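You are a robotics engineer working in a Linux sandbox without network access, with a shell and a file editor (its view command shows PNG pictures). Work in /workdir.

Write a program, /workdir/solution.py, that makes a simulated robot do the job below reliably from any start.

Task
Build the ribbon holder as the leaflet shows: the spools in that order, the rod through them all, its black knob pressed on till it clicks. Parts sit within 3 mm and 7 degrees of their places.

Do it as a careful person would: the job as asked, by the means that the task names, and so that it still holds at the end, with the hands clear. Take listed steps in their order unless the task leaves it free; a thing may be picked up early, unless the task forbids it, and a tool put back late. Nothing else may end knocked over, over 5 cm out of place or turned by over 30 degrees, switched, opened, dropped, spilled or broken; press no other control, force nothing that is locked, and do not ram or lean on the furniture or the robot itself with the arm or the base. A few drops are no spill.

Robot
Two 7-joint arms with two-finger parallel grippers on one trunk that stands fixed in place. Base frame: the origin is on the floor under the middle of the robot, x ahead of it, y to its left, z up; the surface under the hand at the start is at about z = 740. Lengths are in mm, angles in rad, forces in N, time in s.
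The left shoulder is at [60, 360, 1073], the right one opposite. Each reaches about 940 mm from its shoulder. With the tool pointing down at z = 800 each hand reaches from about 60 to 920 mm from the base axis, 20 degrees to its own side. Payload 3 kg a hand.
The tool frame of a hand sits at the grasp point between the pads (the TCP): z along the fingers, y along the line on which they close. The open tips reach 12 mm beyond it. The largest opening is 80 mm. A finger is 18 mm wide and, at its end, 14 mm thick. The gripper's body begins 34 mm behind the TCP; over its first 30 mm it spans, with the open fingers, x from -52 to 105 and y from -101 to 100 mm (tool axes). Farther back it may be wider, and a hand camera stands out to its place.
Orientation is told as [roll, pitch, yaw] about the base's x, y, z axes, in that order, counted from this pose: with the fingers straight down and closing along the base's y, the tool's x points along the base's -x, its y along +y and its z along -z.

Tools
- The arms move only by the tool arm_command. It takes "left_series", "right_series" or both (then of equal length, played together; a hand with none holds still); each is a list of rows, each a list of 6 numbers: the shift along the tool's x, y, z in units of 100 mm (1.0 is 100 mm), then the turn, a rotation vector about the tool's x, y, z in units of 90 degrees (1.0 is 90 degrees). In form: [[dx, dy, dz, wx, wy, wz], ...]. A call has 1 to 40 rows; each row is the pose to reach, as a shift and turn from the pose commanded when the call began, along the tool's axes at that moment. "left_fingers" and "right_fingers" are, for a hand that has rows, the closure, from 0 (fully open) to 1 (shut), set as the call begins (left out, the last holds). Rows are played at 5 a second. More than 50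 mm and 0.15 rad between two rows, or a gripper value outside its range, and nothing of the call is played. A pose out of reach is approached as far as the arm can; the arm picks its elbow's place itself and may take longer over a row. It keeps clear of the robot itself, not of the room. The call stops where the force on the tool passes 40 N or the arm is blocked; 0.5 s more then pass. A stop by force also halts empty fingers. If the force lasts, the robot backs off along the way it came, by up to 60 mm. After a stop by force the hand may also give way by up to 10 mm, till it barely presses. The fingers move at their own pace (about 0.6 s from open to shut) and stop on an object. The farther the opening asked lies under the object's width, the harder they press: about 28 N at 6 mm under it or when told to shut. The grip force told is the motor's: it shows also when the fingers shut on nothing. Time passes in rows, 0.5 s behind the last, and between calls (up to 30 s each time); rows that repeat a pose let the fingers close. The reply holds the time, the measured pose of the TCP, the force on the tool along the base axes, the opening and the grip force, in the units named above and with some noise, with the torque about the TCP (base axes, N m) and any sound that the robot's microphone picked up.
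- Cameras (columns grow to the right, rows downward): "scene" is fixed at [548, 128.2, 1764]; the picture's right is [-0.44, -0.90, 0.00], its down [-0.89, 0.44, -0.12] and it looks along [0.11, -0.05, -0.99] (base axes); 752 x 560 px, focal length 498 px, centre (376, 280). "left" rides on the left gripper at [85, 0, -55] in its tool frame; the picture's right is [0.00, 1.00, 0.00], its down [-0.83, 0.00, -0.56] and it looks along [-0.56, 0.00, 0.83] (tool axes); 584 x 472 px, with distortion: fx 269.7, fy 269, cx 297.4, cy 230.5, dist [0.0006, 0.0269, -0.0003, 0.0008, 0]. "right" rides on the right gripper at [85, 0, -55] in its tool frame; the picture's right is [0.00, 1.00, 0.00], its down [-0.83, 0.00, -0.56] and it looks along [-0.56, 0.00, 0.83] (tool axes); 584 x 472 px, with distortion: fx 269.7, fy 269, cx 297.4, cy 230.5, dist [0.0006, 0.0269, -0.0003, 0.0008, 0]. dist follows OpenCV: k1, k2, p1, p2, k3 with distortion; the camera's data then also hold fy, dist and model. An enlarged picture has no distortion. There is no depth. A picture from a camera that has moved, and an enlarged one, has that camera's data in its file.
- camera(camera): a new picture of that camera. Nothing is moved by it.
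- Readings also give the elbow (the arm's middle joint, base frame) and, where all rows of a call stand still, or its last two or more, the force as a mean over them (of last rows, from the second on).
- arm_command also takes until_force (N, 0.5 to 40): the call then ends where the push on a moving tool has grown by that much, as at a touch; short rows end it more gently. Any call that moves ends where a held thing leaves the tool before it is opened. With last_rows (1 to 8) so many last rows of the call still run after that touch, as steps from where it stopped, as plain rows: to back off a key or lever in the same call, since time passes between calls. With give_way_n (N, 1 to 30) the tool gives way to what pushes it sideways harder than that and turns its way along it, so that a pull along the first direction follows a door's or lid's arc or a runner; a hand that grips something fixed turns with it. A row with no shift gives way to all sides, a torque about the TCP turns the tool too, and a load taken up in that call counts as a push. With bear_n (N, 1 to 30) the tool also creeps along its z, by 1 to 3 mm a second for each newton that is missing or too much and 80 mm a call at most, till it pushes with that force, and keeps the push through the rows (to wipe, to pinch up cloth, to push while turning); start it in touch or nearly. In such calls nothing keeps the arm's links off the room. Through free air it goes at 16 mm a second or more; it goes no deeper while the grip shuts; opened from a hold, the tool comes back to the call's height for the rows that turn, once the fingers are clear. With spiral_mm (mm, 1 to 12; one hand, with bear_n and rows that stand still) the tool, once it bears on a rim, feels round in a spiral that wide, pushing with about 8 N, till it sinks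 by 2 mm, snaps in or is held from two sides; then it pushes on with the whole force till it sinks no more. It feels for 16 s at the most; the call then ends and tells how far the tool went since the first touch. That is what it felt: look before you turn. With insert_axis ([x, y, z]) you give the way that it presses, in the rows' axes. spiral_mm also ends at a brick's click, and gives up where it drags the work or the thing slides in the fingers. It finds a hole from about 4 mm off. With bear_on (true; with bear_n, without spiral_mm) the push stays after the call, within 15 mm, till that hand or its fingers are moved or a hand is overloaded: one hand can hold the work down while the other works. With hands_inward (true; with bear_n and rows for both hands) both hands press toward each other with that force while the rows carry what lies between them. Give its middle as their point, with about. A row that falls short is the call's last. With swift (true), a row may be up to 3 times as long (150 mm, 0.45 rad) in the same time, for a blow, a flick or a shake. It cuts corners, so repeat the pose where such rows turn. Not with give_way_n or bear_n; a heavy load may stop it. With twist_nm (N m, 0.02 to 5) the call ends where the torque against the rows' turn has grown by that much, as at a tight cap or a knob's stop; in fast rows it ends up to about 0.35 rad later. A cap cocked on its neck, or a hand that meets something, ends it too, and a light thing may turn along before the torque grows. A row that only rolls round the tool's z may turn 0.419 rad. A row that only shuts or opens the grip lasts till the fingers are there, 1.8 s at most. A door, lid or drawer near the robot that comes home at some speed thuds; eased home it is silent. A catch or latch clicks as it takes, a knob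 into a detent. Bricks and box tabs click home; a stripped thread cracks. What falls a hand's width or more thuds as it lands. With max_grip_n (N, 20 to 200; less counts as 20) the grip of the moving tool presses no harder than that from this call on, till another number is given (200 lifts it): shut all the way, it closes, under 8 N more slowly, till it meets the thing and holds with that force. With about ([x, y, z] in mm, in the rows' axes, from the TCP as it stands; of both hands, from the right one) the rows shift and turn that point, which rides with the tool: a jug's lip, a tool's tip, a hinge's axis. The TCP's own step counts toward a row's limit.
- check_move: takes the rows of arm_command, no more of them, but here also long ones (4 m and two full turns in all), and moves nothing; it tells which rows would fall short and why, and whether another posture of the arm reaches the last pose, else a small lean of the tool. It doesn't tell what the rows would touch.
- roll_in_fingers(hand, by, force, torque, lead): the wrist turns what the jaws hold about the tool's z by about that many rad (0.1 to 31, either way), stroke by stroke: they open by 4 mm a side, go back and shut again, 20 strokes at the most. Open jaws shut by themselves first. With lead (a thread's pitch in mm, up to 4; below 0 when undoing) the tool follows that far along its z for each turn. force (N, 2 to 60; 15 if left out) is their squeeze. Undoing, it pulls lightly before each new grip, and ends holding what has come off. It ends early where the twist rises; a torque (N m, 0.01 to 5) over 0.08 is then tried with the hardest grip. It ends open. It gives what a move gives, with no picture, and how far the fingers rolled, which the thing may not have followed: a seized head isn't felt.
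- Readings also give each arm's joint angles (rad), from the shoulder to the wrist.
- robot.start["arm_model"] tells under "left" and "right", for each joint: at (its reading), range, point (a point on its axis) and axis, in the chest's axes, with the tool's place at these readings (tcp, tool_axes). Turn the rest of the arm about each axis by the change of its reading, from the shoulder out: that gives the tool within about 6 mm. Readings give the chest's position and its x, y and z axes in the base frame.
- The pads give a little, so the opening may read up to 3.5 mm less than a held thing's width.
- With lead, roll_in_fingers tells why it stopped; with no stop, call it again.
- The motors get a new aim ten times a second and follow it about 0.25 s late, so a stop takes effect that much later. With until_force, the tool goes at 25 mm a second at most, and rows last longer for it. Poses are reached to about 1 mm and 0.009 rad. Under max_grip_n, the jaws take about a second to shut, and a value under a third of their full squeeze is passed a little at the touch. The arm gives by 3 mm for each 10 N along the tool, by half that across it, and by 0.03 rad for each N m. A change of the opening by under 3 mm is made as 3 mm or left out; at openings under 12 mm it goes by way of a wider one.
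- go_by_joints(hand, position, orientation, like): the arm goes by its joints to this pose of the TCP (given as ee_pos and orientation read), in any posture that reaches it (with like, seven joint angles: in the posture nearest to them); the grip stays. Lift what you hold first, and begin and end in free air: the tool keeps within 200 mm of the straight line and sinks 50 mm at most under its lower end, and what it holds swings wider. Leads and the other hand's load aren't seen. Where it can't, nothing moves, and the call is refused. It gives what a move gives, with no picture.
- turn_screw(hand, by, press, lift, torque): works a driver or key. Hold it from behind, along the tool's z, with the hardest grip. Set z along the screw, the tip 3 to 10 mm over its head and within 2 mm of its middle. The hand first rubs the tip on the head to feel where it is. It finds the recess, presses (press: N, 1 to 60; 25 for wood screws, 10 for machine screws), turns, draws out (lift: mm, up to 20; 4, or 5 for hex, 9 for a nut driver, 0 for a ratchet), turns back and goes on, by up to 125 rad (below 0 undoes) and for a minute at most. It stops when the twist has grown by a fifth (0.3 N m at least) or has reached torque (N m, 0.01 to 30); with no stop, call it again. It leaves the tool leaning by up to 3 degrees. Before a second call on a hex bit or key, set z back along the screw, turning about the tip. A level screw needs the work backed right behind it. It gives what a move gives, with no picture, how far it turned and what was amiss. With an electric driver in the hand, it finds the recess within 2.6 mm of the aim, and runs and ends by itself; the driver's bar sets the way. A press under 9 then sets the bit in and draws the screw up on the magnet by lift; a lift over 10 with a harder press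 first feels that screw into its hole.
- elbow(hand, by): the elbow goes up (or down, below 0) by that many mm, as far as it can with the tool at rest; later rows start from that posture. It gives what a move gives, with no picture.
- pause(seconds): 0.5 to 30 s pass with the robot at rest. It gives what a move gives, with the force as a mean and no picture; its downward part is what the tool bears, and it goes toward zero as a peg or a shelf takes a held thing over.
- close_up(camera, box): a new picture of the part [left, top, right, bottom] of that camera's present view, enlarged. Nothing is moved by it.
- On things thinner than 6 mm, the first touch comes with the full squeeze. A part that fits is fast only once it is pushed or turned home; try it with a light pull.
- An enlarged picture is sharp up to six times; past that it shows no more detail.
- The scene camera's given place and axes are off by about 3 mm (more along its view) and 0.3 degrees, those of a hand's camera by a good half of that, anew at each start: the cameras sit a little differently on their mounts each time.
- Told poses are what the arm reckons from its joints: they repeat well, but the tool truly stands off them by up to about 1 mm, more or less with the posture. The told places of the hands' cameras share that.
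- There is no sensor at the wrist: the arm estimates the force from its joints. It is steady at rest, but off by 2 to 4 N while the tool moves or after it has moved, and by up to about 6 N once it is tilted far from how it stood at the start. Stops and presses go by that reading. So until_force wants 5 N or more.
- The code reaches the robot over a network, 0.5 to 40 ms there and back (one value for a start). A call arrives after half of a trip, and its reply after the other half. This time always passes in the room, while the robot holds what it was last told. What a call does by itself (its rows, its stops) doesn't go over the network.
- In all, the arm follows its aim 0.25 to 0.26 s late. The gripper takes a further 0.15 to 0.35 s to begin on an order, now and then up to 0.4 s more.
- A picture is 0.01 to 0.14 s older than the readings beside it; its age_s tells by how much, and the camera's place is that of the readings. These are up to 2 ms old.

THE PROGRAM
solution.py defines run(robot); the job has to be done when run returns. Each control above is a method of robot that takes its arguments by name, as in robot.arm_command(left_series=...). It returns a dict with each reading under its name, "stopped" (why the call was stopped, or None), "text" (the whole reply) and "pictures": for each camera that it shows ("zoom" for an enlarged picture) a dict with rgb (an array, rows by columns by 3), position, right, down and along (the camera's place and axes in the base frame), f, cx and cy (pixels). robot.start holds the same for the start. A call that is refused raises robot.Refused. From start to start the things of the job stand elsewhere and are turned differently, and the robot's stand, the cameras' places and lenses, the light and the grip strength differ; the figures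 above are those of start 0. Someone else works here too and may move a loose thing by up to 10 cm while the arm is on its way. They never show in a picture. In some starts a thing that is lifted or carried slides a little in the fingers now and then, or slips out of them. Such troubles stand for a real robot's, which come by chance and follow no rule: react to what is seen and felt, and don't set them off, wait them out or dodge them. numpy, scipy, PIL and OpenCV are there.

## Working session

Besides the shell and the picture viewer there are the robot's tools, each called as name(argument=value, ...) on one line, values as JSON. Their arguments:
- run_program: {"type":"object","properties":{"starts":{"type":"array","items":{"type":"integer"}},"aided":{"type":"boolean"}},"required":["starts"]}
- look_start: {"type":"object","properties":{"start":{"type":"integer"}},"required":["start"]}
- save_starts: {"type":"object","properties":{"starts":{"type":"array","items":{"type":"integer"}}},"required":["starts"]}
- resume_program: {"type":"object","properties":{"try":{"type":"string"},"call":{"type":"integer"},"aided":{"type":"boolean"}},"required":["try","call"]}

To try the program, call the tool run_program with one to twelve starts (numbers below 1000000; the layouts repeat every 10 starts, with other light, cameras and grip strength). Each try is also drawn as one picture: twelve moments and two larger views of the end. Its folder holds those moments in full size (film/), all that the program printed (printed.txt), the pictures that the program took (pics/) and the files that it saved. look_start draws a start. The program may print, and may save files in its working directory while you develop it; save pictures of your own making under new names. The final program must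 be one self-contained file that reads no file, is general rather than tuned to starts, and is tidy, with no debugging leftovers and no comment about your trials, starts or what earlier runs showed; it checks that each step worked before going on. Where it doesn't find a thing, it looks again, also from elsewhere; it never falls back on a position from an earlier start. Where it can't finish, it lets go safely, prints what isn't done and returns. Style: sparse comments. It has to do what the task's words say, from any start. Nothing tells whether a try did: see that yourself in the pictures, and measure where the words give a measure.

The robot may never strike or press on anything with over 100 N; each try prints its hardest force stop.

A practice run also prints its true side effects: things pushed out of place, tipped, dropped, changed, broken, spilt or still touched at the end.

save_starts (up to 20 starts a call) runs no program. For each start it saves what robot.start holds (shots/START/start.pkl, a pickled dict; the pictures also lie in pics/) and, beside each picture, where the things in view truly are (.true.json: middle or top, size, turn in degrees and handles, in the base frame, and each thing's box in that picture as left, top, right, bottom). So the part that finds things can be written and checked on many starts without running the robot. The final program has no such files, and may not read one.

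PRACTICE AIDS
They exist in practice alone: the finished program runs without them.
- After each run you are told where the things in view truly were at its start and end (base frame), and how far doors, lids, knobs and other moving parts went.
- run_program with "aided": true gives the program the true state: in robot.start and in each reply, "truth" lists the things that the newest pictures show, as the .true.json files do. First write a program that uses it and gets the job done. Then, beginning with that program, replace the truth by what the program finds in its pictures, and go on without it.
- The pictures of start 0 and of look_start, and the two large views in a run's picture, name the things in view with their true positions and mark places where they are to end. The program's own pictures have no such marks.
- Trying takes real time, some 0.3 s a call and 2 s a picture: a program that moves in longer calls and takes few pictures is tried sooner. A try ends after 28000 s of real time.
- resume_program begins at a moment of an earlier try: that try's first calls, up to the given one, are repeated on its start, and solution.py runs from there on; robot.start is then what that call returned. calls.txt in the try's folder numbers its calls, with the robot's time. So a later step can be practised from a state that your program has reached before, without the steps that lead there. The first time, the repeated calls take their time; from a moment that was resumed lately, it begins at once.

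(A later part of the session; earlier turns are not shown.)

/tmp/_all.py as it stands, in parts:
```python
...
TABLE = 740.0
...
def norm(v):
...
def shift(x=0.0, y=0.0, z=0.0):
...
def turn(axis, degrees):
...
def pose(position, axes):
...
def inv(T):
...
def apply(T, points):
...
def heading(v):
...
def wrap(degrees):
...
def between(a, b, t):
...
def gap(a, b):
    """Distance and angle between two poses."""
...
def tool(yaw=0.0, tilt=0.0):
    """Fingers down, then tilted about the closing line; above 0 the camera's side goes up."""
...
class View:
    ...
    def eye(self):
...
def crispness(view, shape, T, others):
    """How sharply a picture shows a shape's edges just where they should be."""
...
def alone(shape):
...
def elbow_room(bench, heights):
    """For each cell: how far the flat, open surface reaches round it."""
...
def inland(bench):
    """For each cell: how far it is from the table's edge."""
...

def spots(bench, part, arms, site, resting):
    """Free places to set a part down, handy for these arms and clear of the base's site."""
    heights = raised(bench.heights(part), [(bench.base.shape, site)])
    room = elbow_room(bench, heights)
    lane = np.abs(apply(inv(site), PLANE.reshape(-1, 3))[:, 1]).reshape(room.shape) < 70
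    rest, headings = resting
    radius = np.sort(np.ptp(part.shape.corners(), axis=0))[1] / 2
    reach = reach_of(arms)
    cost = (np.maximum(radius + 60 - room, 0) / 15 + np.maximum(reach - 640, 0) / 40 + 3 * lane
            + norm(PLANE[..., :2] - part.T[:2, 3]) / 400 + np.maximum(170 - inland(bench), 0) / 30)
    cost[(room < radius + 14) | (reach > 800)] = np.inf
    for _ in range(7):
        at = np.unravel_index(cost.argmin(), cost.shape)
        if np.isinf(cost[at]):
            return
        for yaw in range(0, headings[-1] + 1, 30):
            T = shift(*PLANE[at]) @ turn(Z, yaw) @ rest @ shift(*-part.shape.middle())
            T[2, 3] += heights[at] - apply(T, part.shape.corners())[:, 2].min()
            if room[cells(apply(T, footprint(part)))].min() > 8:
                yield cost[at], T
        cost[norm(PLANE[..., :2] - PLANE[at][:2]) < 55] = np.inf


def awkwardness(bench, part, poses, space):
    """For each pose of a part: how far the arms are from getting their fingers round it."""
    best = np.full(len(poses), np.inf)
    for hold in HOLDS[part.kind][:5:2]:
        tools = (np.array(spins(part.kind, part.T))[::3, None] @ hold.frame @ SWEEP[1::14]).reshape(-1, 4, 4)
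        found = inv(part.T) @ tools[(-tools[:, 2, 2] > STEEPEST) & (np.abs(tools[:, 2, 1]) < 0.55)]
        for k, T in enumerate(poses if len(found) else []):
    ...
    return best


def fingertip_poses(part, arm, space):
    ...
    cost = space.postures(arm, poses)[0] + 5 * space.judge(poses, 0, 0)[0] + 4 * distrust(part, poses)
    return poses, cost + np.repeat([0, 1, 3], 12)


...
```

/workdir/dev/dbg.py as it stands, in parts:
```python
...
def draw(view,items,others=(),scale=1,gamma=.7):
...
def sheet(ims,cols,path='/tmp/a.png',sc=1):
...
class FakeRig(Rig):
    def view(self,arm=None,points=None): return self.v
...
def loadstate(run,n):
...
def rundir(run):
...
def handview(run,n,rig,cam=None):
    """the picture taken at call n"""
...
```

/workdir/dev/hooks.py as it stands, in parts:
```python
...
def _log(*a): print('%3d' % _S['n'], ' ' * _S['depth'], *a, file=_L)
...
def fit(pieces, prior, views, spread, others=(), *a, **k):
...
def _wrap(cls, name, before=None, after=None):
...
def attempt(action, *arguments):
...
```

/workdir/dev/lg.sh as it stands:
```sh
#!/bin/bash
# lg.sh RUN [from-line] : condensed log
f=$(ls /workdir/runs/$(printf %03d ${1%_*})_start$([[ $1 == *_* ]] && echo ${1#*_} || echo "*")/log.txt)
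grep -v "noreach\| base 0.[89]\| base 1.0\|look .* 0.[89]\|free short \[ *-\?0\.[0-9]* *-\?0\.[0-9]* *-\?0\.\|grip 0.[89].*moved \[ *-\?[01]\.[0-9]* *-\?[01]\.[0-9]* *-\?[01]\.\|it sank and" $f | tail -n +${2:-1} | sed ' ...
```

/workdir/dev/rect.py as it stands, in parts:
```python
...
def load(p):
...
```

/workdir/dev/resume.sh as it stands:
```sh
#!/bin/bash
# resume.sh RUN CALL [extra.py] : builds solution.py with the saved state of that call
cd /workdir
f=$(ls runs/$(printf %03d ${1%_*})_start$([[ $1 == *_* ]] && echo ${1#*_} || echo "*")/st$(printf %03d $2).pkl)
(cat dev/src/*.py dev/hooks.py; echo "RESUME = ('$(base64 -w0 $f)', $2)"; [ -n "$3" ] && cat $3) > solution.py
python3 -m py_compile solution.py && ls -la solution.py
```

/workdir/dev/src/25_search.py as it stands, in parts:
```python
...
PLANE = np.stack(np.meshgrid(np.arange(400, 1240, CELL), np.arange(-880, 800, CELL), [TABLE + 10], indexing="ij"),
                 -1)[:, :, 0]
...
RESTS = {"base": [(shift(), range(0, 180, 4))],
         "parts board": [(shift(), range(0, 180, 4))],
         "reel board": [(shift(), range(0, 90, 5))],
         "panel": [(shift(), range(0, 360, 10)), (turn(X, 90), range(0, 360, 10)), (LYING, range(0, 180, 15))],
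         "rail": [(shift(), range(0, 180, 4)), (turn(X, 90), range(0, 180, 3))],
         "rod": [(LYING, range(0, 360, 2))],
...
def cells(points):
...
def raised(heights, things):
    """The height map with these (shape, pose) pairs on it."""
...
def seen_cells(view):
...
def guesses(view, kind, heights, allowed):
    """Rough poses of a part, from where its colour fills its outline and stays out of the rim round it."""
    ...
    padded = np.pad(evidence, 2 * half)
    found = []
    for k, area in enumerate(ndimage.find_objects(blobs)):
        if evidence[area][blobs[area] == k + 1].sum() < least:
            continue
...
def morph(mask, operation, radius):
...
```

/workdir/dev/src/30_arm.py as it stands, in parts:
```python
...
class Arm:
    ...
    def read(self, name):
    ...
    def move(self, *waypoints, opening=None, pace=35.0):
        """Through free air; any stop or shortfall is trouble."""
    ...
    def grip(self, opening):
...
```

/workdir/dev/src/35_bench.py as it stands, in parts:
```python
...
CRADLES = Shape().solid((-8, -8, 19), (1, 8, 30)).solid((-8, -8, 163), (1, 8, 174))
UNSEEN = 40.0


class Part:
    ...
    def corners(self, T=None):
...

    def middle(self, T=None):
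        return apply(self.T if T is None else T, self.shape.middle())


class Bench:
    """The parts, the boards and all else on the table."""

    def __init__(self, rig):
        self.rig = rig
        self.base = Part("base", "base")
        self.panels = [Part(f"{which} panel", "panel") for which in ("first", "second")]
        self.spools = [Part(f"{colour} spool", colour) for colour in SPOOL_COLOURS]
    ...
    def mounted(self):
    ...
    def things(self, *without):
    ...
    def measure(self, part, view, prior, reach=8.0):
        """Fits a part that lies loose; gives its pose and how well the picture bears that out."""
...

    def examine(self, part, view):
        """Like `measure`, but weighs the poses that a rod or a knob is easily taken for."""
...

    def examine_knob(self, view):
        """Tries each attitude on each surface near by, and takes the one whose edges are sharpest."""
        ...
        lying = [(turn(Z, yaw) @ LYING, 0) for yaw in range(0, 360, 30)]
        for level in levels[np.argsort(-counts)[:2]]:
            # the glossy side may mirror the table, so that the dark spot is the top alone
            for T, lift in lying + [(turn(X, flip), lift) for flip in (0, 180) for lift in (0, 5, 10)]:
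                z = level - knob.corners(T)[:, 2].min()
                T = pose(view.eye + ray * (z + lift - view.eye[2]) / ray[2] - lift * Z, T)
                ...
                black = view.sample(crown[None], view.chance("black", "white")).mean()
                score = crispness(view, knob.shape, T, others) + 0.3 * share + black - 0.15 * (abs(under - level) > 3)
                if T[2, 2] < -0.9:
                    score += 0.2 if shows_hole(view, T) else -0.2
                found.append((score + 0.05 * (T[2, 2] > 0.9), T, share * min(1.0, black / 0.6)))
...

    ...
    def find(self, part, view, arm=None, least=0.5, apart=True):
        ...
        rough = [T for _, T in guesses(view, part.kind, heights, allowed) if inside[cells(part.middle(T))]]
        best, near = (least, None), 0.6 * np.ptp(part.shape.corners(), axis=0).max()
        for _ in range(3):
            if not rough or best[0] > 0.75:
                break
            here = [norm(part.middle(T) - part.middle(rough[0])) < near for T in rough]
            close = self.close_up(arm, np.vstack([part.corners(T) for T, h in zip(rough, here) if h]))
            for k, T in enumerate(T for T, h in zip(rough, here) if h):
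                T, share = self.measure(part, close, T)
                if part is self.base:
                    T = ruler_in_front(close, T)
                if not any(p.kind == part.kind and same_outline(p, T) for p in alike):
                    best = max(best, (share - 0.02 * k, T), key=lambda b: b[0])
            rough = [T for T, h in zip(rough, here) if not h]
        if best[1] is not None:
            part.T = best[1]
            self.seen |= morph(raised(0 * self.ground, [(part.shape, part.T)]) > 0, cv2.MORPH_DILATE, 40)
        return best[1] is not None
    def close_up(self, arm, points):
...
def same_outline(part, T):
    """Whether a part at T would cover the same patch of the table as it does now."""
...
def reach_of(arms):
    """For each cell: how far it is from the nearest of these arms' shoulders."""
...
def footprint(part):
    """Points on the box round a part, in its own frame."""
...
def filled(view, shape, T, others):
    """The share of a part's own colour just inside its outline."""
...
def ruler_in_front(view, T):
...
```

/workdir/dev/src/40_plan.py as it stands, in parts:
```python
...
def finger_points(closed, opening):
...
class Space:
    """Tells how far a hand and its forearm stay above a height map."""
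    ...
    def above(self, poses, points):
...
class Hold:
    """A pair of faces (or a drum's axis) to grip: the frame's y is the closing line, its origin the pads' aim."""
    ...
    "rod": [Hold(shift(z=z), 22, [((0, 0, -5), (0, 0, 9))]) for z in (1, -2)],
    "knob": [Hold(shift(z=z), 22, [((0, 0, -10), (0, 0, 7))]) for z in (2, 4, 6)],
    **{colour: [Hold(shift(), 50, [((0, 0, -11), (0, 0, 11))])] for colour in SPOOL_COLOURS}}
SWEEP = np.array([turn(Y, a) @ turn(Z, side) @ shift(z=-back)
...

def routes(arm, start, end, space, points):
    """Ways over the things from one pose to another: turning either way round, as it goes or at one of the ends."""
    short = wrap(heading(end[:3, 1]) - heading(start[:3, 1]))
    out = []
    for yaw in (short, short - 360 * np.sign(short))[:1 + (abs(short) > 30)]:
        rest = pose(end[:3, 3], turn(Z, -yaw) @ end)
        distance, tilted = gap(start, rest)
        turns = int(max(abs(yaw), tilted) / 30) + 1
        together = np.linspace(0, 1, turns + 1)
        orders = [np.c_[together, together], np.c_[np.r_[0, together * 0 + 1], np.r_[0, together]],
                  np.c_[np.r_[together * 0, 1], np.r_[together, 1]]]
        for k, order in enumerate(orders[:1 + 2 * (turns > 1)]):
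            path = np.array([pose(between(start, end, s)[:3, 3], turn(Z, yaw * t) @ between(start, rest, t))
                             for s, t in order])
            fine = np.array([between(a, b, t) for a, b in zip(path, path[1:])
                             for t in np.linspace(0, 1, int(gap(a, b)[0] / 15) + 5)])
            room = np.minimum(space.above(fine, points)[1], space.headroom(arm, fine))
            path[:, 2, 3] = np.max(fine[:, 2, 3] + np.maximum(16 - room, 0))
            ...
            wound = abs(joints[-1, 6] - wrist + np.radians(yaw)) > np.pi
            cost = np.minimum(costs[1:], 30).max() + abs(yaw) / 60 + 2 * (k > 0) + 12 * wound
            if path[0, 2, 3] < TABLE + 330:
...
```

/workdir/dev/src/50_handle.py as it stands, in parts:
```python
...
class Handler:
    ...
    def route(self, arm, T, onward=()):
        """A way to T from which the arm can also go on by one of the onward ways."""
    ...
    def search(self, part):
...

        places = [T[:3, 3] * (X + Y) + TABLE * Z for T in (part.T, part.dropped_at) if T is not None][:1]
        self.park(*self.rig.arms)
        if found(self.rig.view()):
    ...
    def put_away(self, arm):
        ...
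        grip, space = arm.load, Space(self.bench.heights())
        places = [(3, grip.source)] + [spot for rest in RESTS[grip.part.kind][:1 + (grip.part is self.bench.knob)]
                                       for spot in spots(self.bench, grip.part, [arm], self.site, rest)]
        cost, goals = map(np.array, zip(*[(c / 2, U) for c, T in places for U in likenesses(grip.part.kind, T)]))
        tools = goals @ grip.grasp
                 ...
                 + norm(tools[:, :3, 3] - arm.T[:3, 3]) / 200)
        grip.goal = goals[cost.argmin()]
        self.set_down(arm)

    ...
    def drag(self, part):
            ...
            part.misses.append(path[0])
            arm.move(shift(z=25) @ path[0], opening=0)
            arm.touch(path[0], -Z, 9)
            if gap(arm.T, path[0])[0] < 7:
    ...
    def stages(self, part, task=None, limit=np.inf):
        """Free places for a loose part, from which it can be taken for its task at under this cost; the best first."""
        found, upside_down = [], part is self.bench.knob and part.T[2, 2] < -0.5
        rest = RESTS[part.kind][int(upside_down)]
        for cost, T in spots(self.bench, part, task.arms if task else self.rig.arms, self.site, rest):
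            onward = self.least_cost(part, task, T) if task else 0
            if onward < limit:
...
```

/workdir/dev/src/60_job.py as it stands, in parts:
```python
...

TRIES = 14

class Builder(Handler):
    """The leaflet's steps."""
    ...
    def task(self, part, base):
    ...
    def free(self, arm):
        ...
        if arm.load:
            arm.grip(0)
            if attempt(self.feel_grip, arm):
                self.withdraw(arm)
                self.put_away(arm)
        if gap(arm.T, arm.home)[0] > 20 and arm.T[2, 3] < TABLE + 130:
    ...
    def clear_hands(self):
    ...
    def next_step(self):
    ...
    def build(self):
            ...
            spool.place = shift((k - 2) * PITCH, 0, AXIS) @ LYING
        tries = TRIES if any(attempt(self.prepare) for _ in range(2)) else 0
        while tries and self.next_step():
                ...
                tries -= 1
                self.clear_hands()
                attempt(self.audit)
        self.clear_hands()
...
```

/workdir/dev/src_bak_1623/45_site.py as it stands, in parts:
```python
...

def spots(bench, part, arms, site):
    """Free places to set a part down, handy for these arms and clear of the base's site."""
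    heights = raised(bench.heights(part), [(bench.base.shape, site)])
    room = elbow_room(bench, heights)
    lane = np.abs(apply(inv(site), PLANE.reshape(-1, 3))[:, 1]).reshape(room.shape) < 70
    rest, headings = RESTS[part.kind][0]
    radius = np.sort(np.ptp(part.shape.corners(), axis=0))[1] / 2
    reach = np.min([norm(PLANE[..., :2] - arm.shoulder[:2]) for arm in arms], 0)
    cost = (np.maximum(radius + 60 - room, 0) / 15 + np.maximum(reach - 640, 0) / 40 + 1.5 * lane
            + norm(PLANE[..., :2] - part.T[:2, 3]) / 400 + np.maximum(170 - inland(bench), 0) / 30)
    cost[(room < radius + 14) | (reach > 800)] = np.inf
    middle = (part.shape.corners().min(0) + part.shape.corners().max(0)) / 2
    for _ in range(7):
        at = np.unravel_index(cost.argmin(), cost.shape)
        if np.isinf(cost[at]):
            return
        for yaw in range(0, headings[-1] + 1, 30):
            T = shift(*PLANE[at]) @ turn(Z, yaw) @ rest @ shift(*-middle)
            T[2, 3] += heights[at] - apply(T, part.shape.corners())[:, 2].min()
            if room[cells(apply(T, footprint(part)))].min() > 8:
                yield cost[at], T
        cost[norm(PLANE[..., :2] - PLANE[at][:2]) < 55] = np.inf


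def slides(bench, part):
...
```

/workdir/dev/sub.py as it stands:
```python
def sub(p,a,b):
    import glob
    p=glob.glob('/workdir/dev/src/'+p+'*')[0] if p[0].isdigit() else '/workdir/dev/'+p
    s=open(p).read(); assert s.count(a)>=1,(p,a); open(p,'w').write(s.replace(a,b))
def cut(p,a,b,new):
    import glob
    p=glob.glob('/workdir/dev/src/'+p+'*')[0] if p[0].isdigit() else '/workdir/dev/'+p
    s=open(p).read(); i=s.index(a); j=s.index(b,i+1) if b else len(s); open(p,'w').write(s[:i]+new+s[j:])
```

View /tmp/a.png

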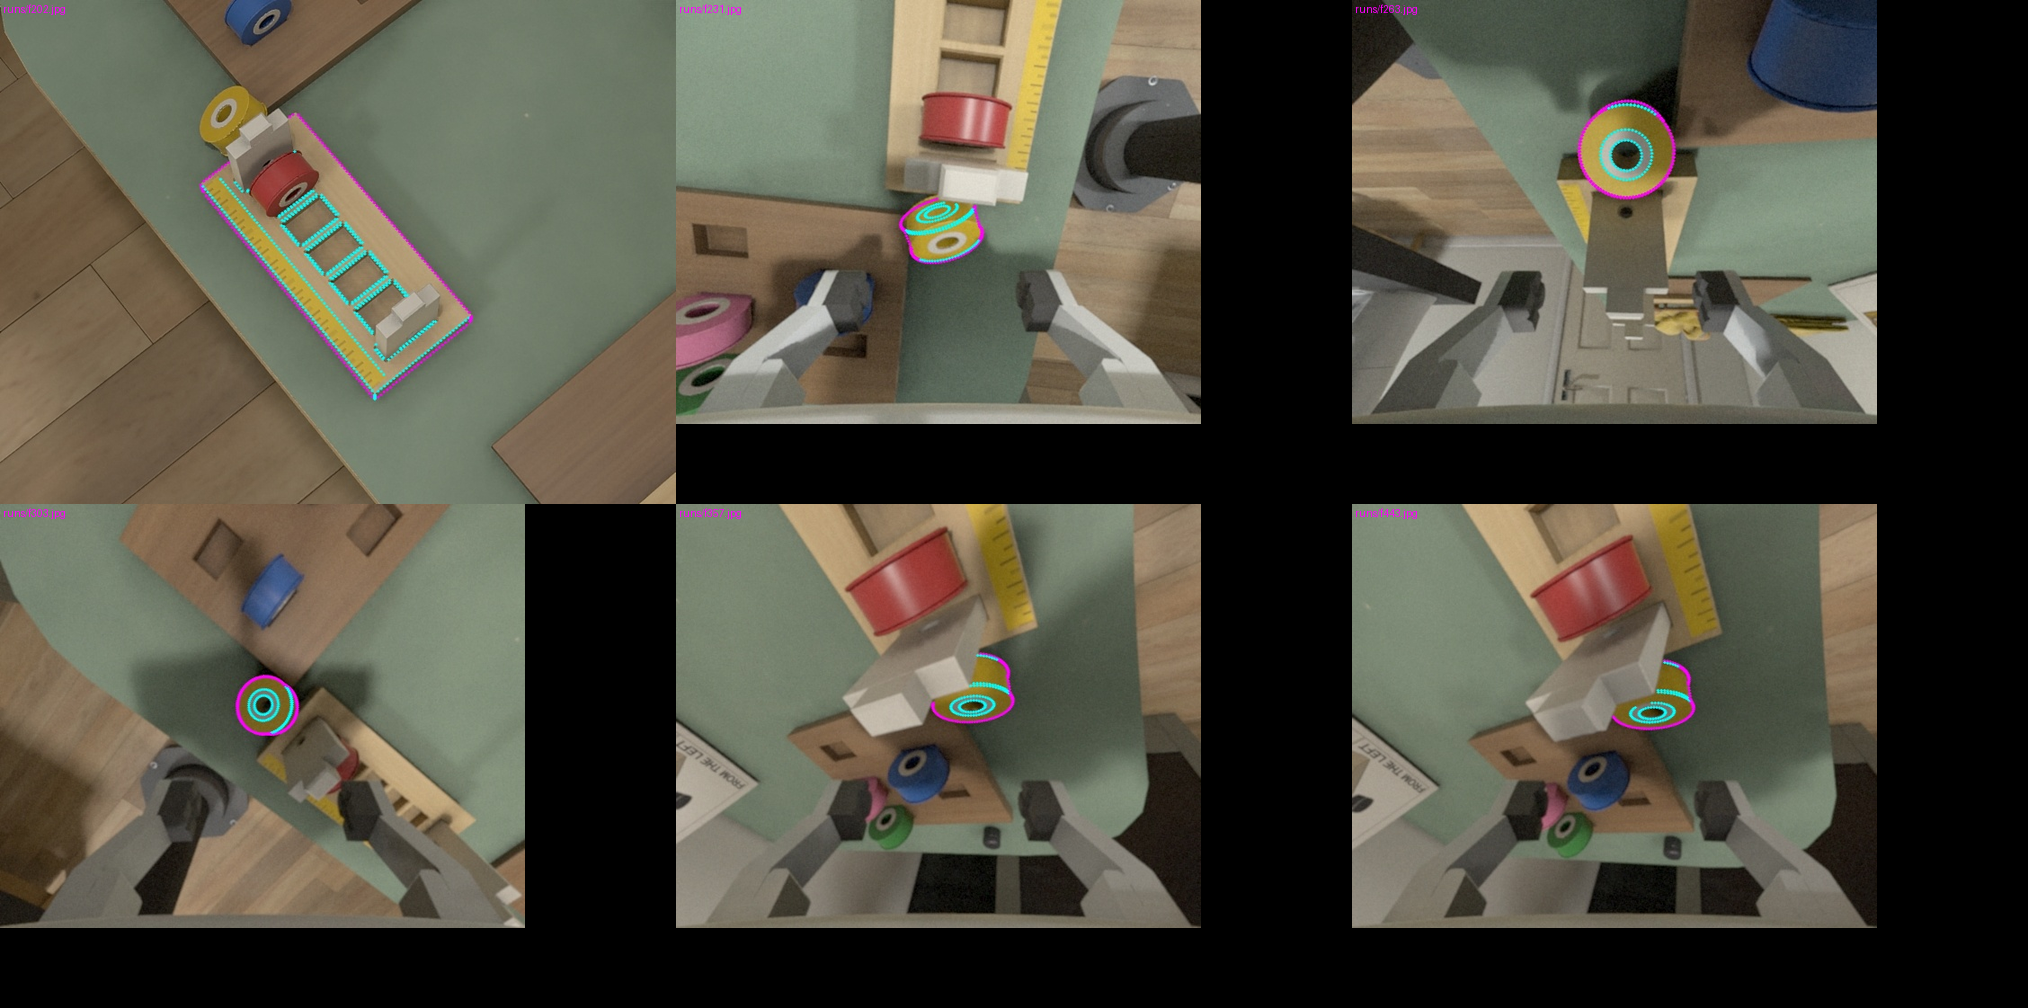

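```bash
cd /workdir && cat > /tmp/t1.py <<'EOF'
exec(open('dev/dbg.py').read())
B,b,rig=loadstate('41_205',198) if os.path.exists(rundir('41_205')+'/st198.pkl') else loadstate('41_205',209)
print(open(rundir('41_205')+'/calls.txt').read().split('\n')[199:209])
ims=[]
for n in (203,204,205,206):
    v=handview('41_205',n,rig,'left'); ims.append(draw(v,[]))
sheet(ims,2,sc=0.8)
EOF
python3 /tmp/t1.py
```

```text
['200 291.1 s arm_command', '201 291.1 s camera', '202 291.3 s close_up', '203 291.5 s camera', '204 291.7 s close_up', '205 292.6 s close_up', '206 292.9 s close_up', '207 294.2 s camera', '208 295.3 s close_up', '209 296.9 s close_up']
```

View /tmp/a.png

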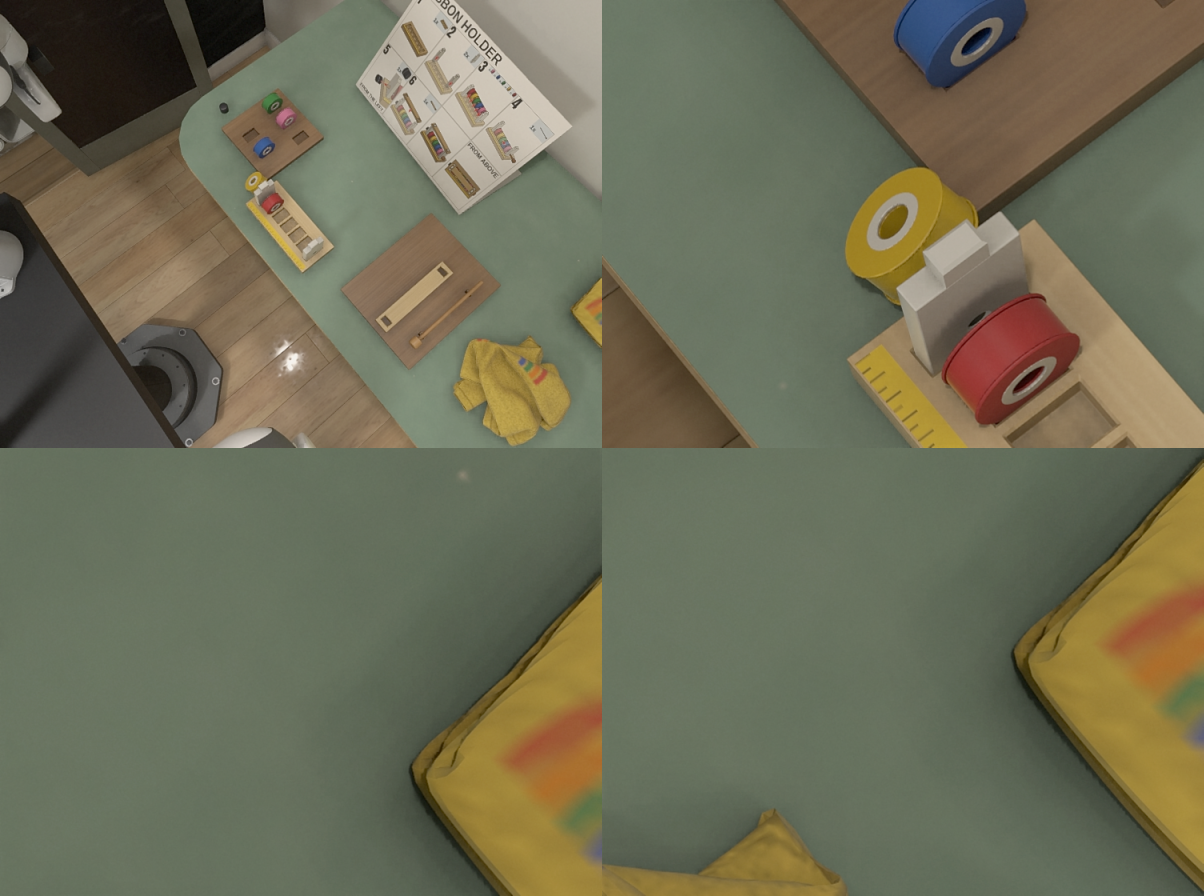

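```bash
cd /workdir && cat > /tmp/p5.py <<'EOF'
exec(open('dev/sub.py').read())
# routes via a handy place
cut('40','def routes(','            fine = np.array','''def routes(arm, start, end, space, points):
    """Ways over the things from one pose to another.

    The tool turns either way round: as it goes, at one of the ends, or upright at a handy place.
    """
    short = wrap(heading(end[:3, 1]) - heading(start[:3, 1]))
    handy = shift(640, 170 * arm.outward, end[2, 3]) @ tool(heading(start[:3, 1]) - 90)
    out = []
    for yaw in (short, short - 360 * np.sign(short))[:1 + (abs(short) > 30)]:
        rest = pose(end[:3, 3], turn(Z, -yaw) @ end)
        turns = int(max(abs(yaw), gap(start, rest)[1]) / 30) + 1
        shares = np.linspace(0, 1, turns + 1)
        orders = [zip(shares, shares), [(0, 0)] + [(1, t) for t in shares], [(0, t) for t in shares] + [(1, 1)]]
        paths = [[pose(between(start, end, s)[:3, 3], turn(Z, yaw * t) @ between(start, rest, t)) for s, t in order]
                 for order in orders] + [[start] + [handy @ turn(Z, -yaw * t) for t in shares] + [end]]
        for path, detour in zip(map(np.array, paths if turns > 1 else paths[:1]), (0, 2, 2, 5)):
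''')
sub('40','+ 2 * (k > 0) + 12 * wound','+ detour + 12 * wound')
sub('40','''for z in (2, 4, 6)],''','''for z in (2, 4, 6)]
    + [Hold(turn(X, 90), 20, [((-7, -7, 0), (7, 7, 0))], 3)],''')
# spots over all usable rests
cut('45','def spots(','def awkwardness','''def spots(bench, part, arms, site):
    """Free places to set a part down, handy for these arms and clear of the base's site; each with its cost."""
    heights = raised(bench.heights(part), [(bench.base.shape, site)])
    room = elbow_room(bench, heights)
    lane = np.abs(apply(inv(site), PLANE.reshape(-1, 3))[:, 1]).reshape(room.shape) < 70
    radius = np.sort(np.ptp(part.shape.corners(), axis=0))[1] / 2
    reach = reach_of(arms)
    cost = (np.maximum(radius + 60 - room, 0) / 15 + np.maximum(reach - 640, 0) / 40 + 3 * lane
            + norm(PLANE[..., :2] - part.T[:2, 3]) / 400 + np.maximum(170 - inland(bench), 0) / 30)
    cost[(room < radius + 14) | (reach > 800)] = np.inf
    for _ in range(7):
        at = np.unravel_index(cost.argmin(), cost.shape)
        if np.isinf(cost[at]):
            return
        for k, (rest, headings) in enumerate(RESTS[part.kind][:1 + (part is bench.knob)]):
            for yaw in range(0, headings[-1] + 1, 30):
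                T = shift(*PLANE[at]) @ turn(Z, yaw) @ rest @ shift(*-part.shape.middle())
                T[2, 3] += heights[at] - part.corners(T)[:, 2].min()
                if room[cells(apply(T, footprint(part)))].min() > 8:
                    yield cost[at] + 4 * k, T
        cost[norm(PLANE[..., :2] - PLANE[at][:2]) < 55] = np.inf


''')
cut('50','        found, upside_down = []','            onward = self.least','''        found = []
        for cost, T in spots(self.bench, part, task.arms if task else self.rig.arms, self.site):
''')
cut('50','        places = [(3, grip.source)]','        cost, goals = map','''        places = [(3, grip.source), *spots(self.bench, grip.part, [arm], self.site)]
''')
sub('50','''        grip.goal = goals[cost.argmin()]
''','''        best = [k for k in np.argsort(cost)[:8] if cost[k] < cost.min() + 10] or [0]
        grip.goal = goals[next((k for k in best if self.route(arm, shift(z=30) @ tools[k])), best[0])]
''')
sub('60','''            if attempt(self.feel_grip, arm):
''','''            if attempt(self.feel_grip, arm):
                arm.load.part.misses.append(arm.load.source @ arm.load.grasp)
''')
# drag
sub('45','''    return poses, cost + np.repeat([0, 1, 3], 12)''','''    aloft = Space(raised(0 * space.tight, [(part.shape, part.T)])).above(poses, finger_points(0, 0))[0] > 4
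    return poses, np.where(aloft, np.inf, cost + np.repeat([0, 1, 3], 12))''')
sub('50','''            arm.move(shift(z=25) @ path[0], opening=0)
''','''            arm.grip(0)
            arm.move(shift(z=25) @ path[0], pace=15)
''')
# tries per step
cut('60','        tries = TRIES if any','        self.clear_hands()\n        bench.knob','''        tries, most = TRIES * any(attempt(self.prepare) for _ in range(3)), 0
        while tries and self.next_step():
            if not attempt(self.next_step()):
                tries -= 1
                self.clear_hands()
                attempt(self.audit)
            elif len(bench.mounted()) >= most:
                tries, most = TRIES, len(bench.mounted()) + 1
''')
sub('60','TRIES = 14','TRIES = 12')
# leaning
cut('35','    def examine(self','    def examine_knob','''    def leaning(self, part, view, prior):
        """Like `measure`, for a spool or a panel that has fallen against something."""
        middle, others, found = part.middle(prior), self.things(part), []
        spread = np.array([8, 8, 12 if view.eye[2] < 1400 else 2, 15, 15, 15])
        for degrees, way in ((d, a + d) for d in (30, 60) for a in range(0, 360, 60)):
            T = shift(*middle) @ turn(turn(Z, way)[:3, 0], degrees) @ shift(*-middle) @ prior
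            rise = self.ground[cells(middle)] - part.corners(T)[:, 2].min()
            T = shift(*rise * (middle - view.eye) / (middle - view.eye)[2]) @ T
            for reach in (11, 4):
                T, share = fit(alone(part.shape), T, [view], spread, others, reach)
            share *= min(1.0, filled(view, part.shape, T, others) / 0.6) * (part.corners(T)[:, 2].min() > TABLE - 6)
            found.append((T, share - 0.1))
        return max(found, key=lambda f: f[1])

    def examine(self, part, view):
        """Like `measure`, but weighs the poses that a part is easily taken for."""
        if part is self.knob:
            return self.examine_knob(view)
        found = [self.measure(part, view, part.T, 11)]
        if part is self.rod:
            poses = [part.T @ shift(z=d) for d in range(-30, 31, 10)] + [part.T @ shift(z=193) @ turn(X, 180)]
            found = [self.measure(part, view, T) for T in poses]
        elif part in self.spools + self.panels and found[0][1] < 0.8:
            found.append(self.leaning(part, view, part.T))
        return max(found, key=lambda f: f[1])

''')
cut('35','        best, near = (least, None)','        if best[1] is not None:','''        best, near = (least, None), 0.6 * np.ptp(part.shape.corners(), axis=0).max()
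        for _ in range(3):
            if not rough or best[0] > 0.75:
                break
            here = [T for T in rough if norm(part.middle(T) - part.middle(rough[0])) < near]
            rough = [T for T in rough if not any(T is U for U in here)]
            close = self.close_up(arm, np.vstack([part.corners(T) for T in here]))
            found = [self.measure(part, close, T) for T in here]
            if part in self.spools + self.panels and max(share for _, share in found) < 0.75:
                found.append(self.leaning(part, close, here[0]))
            for k, (T, share) in enumerate(found):
                if part is self.base:
                    T = ruler_in_front(close, T)
                if not any(p.kind == part.kind and same_outline(p, T) for p in alike):
                    best = max(best, (share - 0.02 * k - part.surprise(T), T), key=lambda b: b[0])
''')
sub('35','''    def middle(self, T=None):
        return apply(self.T if T is None else T, self.shape.middle())
''','''    def middle(self, T=None):
        return apply(self.T if T is None else T, self.shape.middle())

    def last_place(self):
        return next((T[:3, 3] for T in (self.T, self.dropped_at) if T is not None), None)

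    def surprise(self, T):
        """How much better a picture has to show the part at T than where it last was."""
        place = self.last_place()
        return 0.0 if place is None else np.clip((norm((T[:3, 3] - place)[:2]) - 200) / 1500, 0, 0.2)
''')
sub('50','''        places = [T[:3, 3] * (X + Y) + TABLE * Z for T in (part.T, part.dropped_at) if T is not None][:1]
''','''        places = [] if part.last_place() is None else [(*part.last_place()[:2], TABLE)]
''')
sub('35','''        for level in levels[np.argsort(-counts)[:2]]:
''','''        levels = [(level, 0) for level in levels[np.argsort(-counts)[:2]]]
        for level, sunk in levels + [(level, POCKETS[level]) for level, _ in levels if level in POCKETS]:
''')
sub('35','z = level - knob.corners(T)[:, 2].min()','z = level - sunk - knob.corners(T)[:, 2].min()')
sub('35','''score = crispness(view, knob.shape, T, others) + 0.3 * share + black - 0.15 * (abs(under - level) > 3)
''','''score = crispness(view, knob.shape, T, others) + 0.3 * share + black
                score -= 0.15 * (abs(under - level) > 3) + 0.03 * (sunk > 0)
''')
sub('35','UNSEEN = 40.0\n','POCKETS = {TABLE + 15: 11.0, TABLE + 22: 14.0}  # the depth of the spools\' pockets in the reel board and the base\nUNSEEN = 40.0\n')
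EOF
python3 /tmp/p5.py; cat > /tmp/t1.py <<'EOF'
exec(open('dev/dbg.py').read())
B,b,rig=loadstate('41_205',951)
ims=[]
for n in (956,961,963,968,973,992,1010,1015,1020,1026):
    v=handview('41_205',n,rig,'left'); t=time.time()
    T,s=b.examine_knob(v); print(n,T[:3,3],T[:3,2],round(s,2),round(time.time()-t,1)); ims.append(draw(v,[(b.knob.shape,T)]))
B,b,rig=loadstate('41_205',209); y=b.spools[1]
v=handview('41_205',204,rig); w=handview('41_205',203,rig)
for sc,T0 in guesses(w,'yellow',raised(b.ground,b.things(y)),b.top&seen_cells(w)&~morph(b.clutter > TABLE, cv2.MORPH_DILATE, 4)):
    if T0[0,3]<700:
        t=time.time(); T,s=b.leaning(y,v,T0); print(round(sc,2),T0[:3,3],T0[:3,2],'->',T[:3,3],T[:3,2],round(s,2),round(time.time()-t,1), b.measure(y,v,T0)[1])
ims.append(draw(v,[(y.shape,T)]))
B,b,rig=loadstate('41_205',227); y=b.spools[1]
for n in (231,235,256):
    v=handview('41_205',n,rig,'left'); T,s=b.examine(y,v); print(n,T[:3,3],T[:3,2],round(s,2))
ims.append(draw(v,[(y.shape,T)]))
sheet(ims,4,sc=0.6)
EOF
python3 /tmp/t1.py
```

```text
956 [709.28 230.8  755.  ] [-0.09 -1.   -0.  ] 0.94 3.6
961 [710.08 231.16 755.  ] [-0.09 -1.    0.  ] 0.88 3.3
963 [710.1  231.07 755.  ] [-0.1  -0.99  0.  ] 0.91 3.1
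968 [713.53 230.02 755.  ] [-0.09 -1.    0.  ] 0.8 3.5
973 [709.93 231.16 755.  ] [-0.1  -0.99  0.  ] 0.91 3.5
992 [709.8  231.13 755.  ] [-0.1  -0.99  0.  ] 0.95 3.1
1010 [709.36 229.6  755.  ] [ 0.05 -1.    0.  ] 0.93 3.1
1015 [708.88 228.82 755.  ] [ 0.05 -1.   -0.  ] 0.93 3.1
1020 [709.46 229.33 755.  ] [ 0.04 -1.    0.  ] 0.9 3.4
1026 [709.46 228.73 755.  ] [ 0.06 -1.    0.  ] 0.77 3.8
0.58 [636. 124. 765.] [ 0.1  -0.99  0.  ] -> [637.52 120.9  761.4 ] [ 0.3  -0.58 -0.75] 0.87 1.6 0.6226846152758151
0.47 [640. 130. 751.] [0. 0. 1.] -> [636.92 119.57 764.66] [-0.3   0.58  0.75] 0.88 1.6 0.4299457030253753
0.42 [638. 124. 765.] [-0.5  -0.87  0.  ] -> [637.18 120.14 763.25] [ 0.31 -0.58 -0.75] 0.88 1.6 0.42199105897496275
231 [635.3  117.99 764.31] [ 0.31 -0.58 -0.76] 0.81
235 [635.48 118.41 763.71] [ 0.3  -0.57 -0.76] 0.86
256 [633.37 119.88 761.68] [-0.   -0.46 -0.89] 0.83
```

View /tmp/a.png

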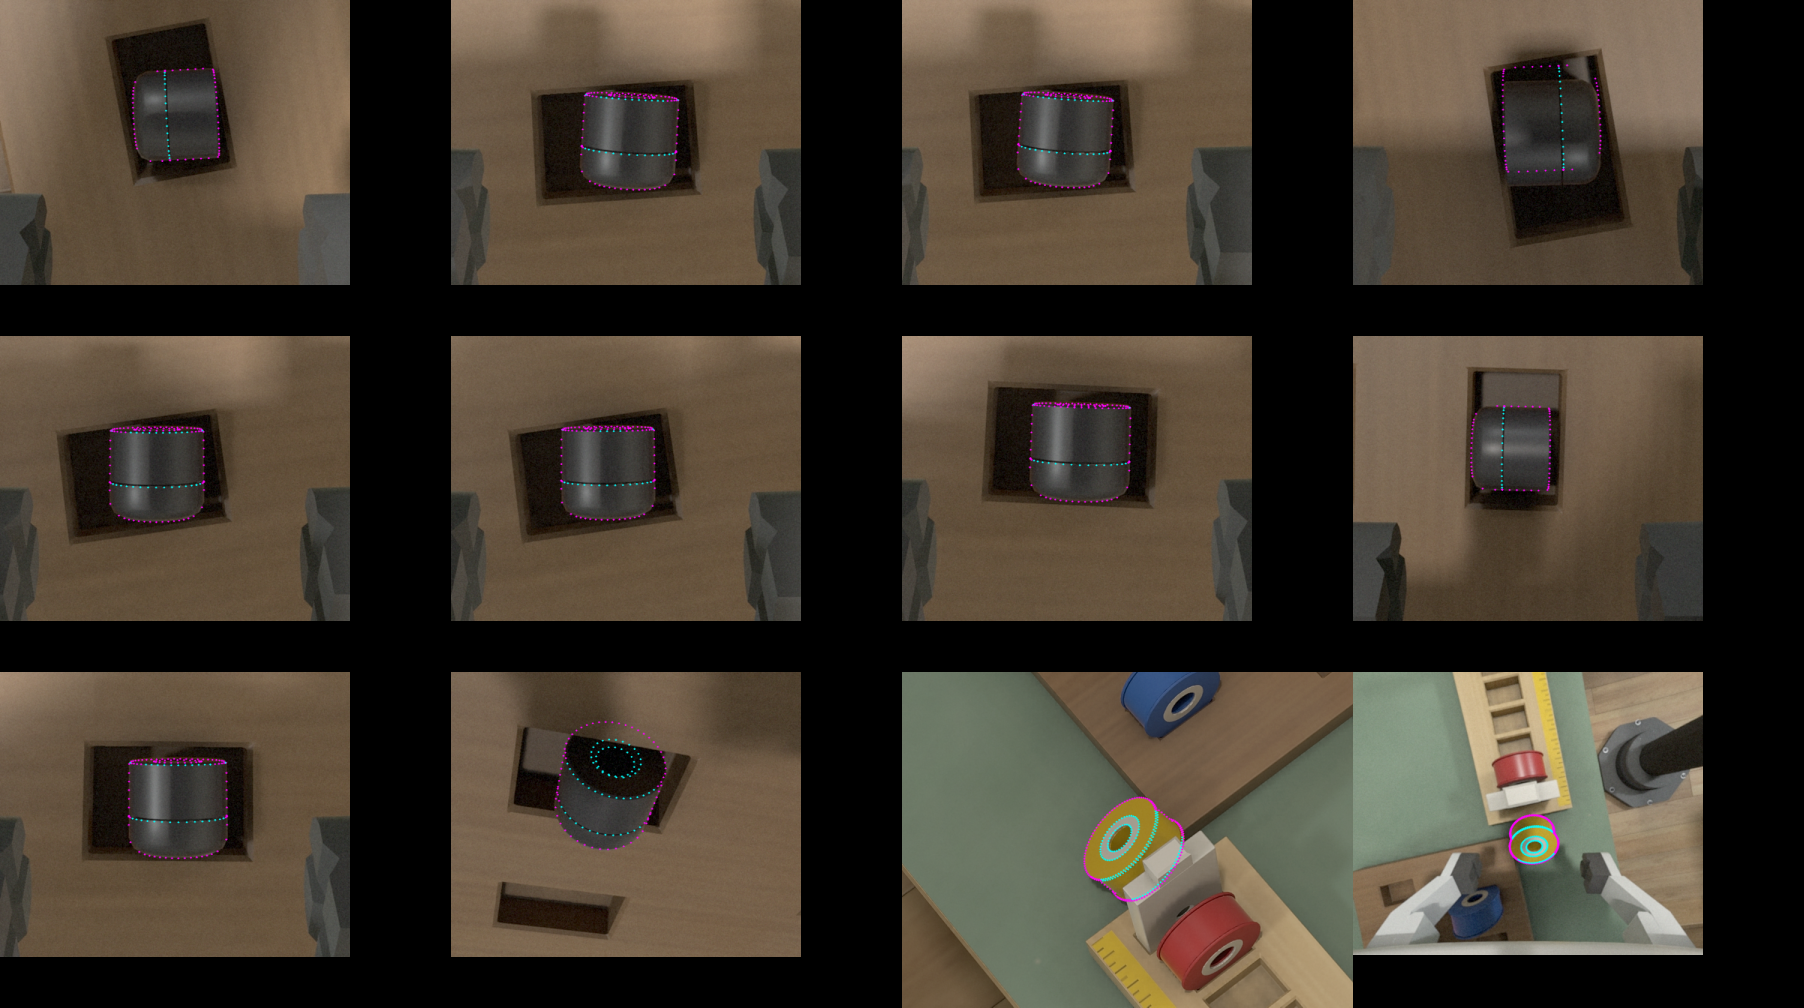

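```bash
cd /workdir && sed -i 's/^for _n in (.restage., /for _n in (/' dev/hooks.py && cat >> dev/hooks.py <<'EOF'
_wrap(Handler, 'restage', lambda s, p, st: st and _log('restage', p.name, len(st)))
EOF
cat > /tmp/x2.py <<'EOF'
_lo = Builder.lower
def lo(self, part, *a):
    if part is self.bench.spools[2]: raise KeyboardInterrupt
    _lo(self, part, *a)
Builder.lower = lo
EOF
dev/resume.sh 41_205 227 /tmp/x2.py
```

```text
-rw-r--r-- 1 agent agent 2827817 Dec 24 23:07 solution.py
```

resume_program(try="041_start205", call=227)

```text
start 205: the program ran to its end; ended at 389 s after 43 calls; force stops 0; side effects: none; picture: runs/042_start205/film.png
truly, at the start (base frame, mm): ribbon holder base middle [783.0, -45.0, 751.0], turned 48.0 degrees; satin ribbon spool middle [795.0, 148.0, 771.0], turned 38.0 degrees; satin ribbon spool middle [705.0, 231.0, 771.0], turned 38.0 degrees; satin ribbon spool middle [795.0, 258.0, 771.0], turned 38.0 degrees; satin ribbon spool middle [705.0, 175.0, 771.0], turned 38.0 degrees; satin ribbon spool middle [795.0, 203.0, 771.0], turned 38.0 degrees; end panel middle [608.0, -25.0, 746.0], turned 131.0 degrees; end panel middle [757.0, -229.0, 754.0], turned -14.0 degrees; spool rod middle [769.0, -379.0, 764.0], turned -90.0 degrees; top rail middle [741.0, -309.0, 754.0], turned 0.0 degrees; rod knob middle [645.0, -196.0, 758.0], turned 44.0 degrees; reel board middle [750.0, 203.0, 747.0], turned -90.0 degrees; holder parts board middle [768.0, -304.0, 752.0], turned -90.0 degrees
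truly, at the end (base frame, mm): ribbon holder base middle [632.0, -10.0, 751.0], turned -90.0 degrees; satin ribbon spool middle [632.0, 48.0, 778.0], turned 0.0 degrees; satin ribbon spool middle [632.0, 19.0, 778.0], turned 0.0 degrees; satin ribbon spool middle [796.0, 258.0, 771.0], turned 0.0 degrees; satin ribbon spool middle [706.0, 175.0, 771.0], turned 0.0 degrees; satin ribbon spool middle [796.0, 203.0, 771.0], turned 0.0 degrees; end panel middle [632.0, 74.0, 796.0], turned 89.0 degrees; end panel middle [632.0, -94.0, 796.0], turned 89.0 degrees; spool rod middle [769.0, -379.0, 764.0], turned -90.0 degrees; top rail middle [741.0, -309.0, 754.0], turned 0.0 degrees; rod knob middle [701.0, 336.0, 750.0], turned 148.0 degrees; reel board middle [751.0, 203.0, 747.0], turned -90.0 degrees; holder parts board middle [768.0, -304.0, 752.0], turned -90.0 degrees; leaflet middle [1075.0, -41.0, 873.0], turned -97.0 degrees
DEV STOP
```

```bash
cd /workdir; dev/lg.sh 42_205 1 160; dev/resume.sh 41_205 951
```

```text
227 == lower yellow spool wall 441
231 TROUBLE in pick there is no way to take the yellow spool
231 restage yellow spool 30
241 picked yellow spool right c4.8 [635.1 119. 777.3] y117.4 t17.0 -> [764. 16.8 772.4] y-90.3 t65.9 w49.0
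247 feel right hit short [-0.1 0. 2.5] F [ 3.2 1.8 -0.4]
258 picked yellow spool right c1.9 [761. 26.3 769.3] y-89.8 t22.2 -> [632.2 18.9 784.7] y-90.2 t22.2 w49.2
267 feel right hit short [ 0. -0.1 4.6] F [ 1.3 -0.3 2.6]
270 check yellow True 0.81 [632.6 18.3 772.7] moved [ 0.7 -0.7 -4. ] [ 0.5 -0. 0.3]
270 END wall 563
-rw-r--r-- 1 agent agent 2818553 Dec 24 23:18 solution.py
```

resume_program(try="041_start205", call=951)

```text
start 205: the program ran to its end; ended at 1680 s after 498 calls; force stops 3, the hardest at 54 N; side effects: ribbon yellow on the floor; ribbon rod is still touched; picture: runs/043_start205/film.png
truly, at the start (base frame, mm): ribbon holder base middle [783.0, -45.0, 751.0], turned 48.0 degrees; satin ribbon spool middle [795.0, 148.0, 771.0], turned 38.0 degrees; satin ribbon spool middle [705.0, 231.0, 771.0], turned 38.0 degrees; satin ribbon spool middle [795.0, 258.0, 771.0], turned 38.0 degrees; satin ribbon spool middle [705.0, 175.0, 771.0], turned 38.0 degrees; satin ribbon spool middle [795.0, 203.0, 771.0], turned 38.0 degrees; end panel middle [608.0, -25.0, 746.0], turned 131.0 degrees; end panel middle [757.0, -229.0, 754.0], turned -14.0 degrees; spool rod middle [769.0, -379.0, 764.0], turned -90.0 degrees; top rail middle [741.0, -309.0, 754.0], turned 0.0 degrees; rod knob middle [645.0, -196.0, 758.0], turned 44.0 degrees; reel board middle [750.0, 203.0, 747.0], turned -90.0 degrees; holder parts board middle [768.0, -304.0, 752.0], turned -90.0 degrees
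truly, at the end (base frame, mm): ribbon holder base middle [635.0, -18.0, 751.0], turned -92.0 degrees; satin ribbon spool middle [637.0, 41.0, 778.0], turned 178.0 degrees; satin ribbon spool middle [458.0, 436.0, 25.0], turned 96.0 degrees; satin ribbon spool middle [634.0, 5.0, 773.0], turned 94.0 degrees; satin ribbon spool middle [631.0, -45.0, 773.0], turned 79.0 degrees; satin ribbon spool middle [801.0, 205.0, 771.0], turned 3.0 degrees; end panel middle [637.0, 66.0, 796.0], turned -46.0 degrees; end panel middle [632.0, -103.0, 796.0], turned -92.0 degrees; spool rod middle [626.0, -183.0, 766.0], turned -4.0 degrees; top rail middle [742.0, -308.0, 754.0], turned 0.0 degrees; rod knob middle [640.0, 330.0, 750.0], turned -132.0 degrees; reel board middle [756.0, 202.0, 747.0], turned -87.0 degrees; holder parts board middle [769.0, -302.0, 752.0], turned -90.0 degrees; yellow t-shirt middle [772.0, -573.0, 762.0], its own corners (two of the hem, then the upper outer ends) [[721.0, -580.0, 745.0], [740.0, -571.0, 742.0], [810.0, -630.0, 741.0], [688.0, -495.0, 741.0]], the middle of its top edge [820.0, -529.0, 742.0], 22% lying open
DEV STOP
```

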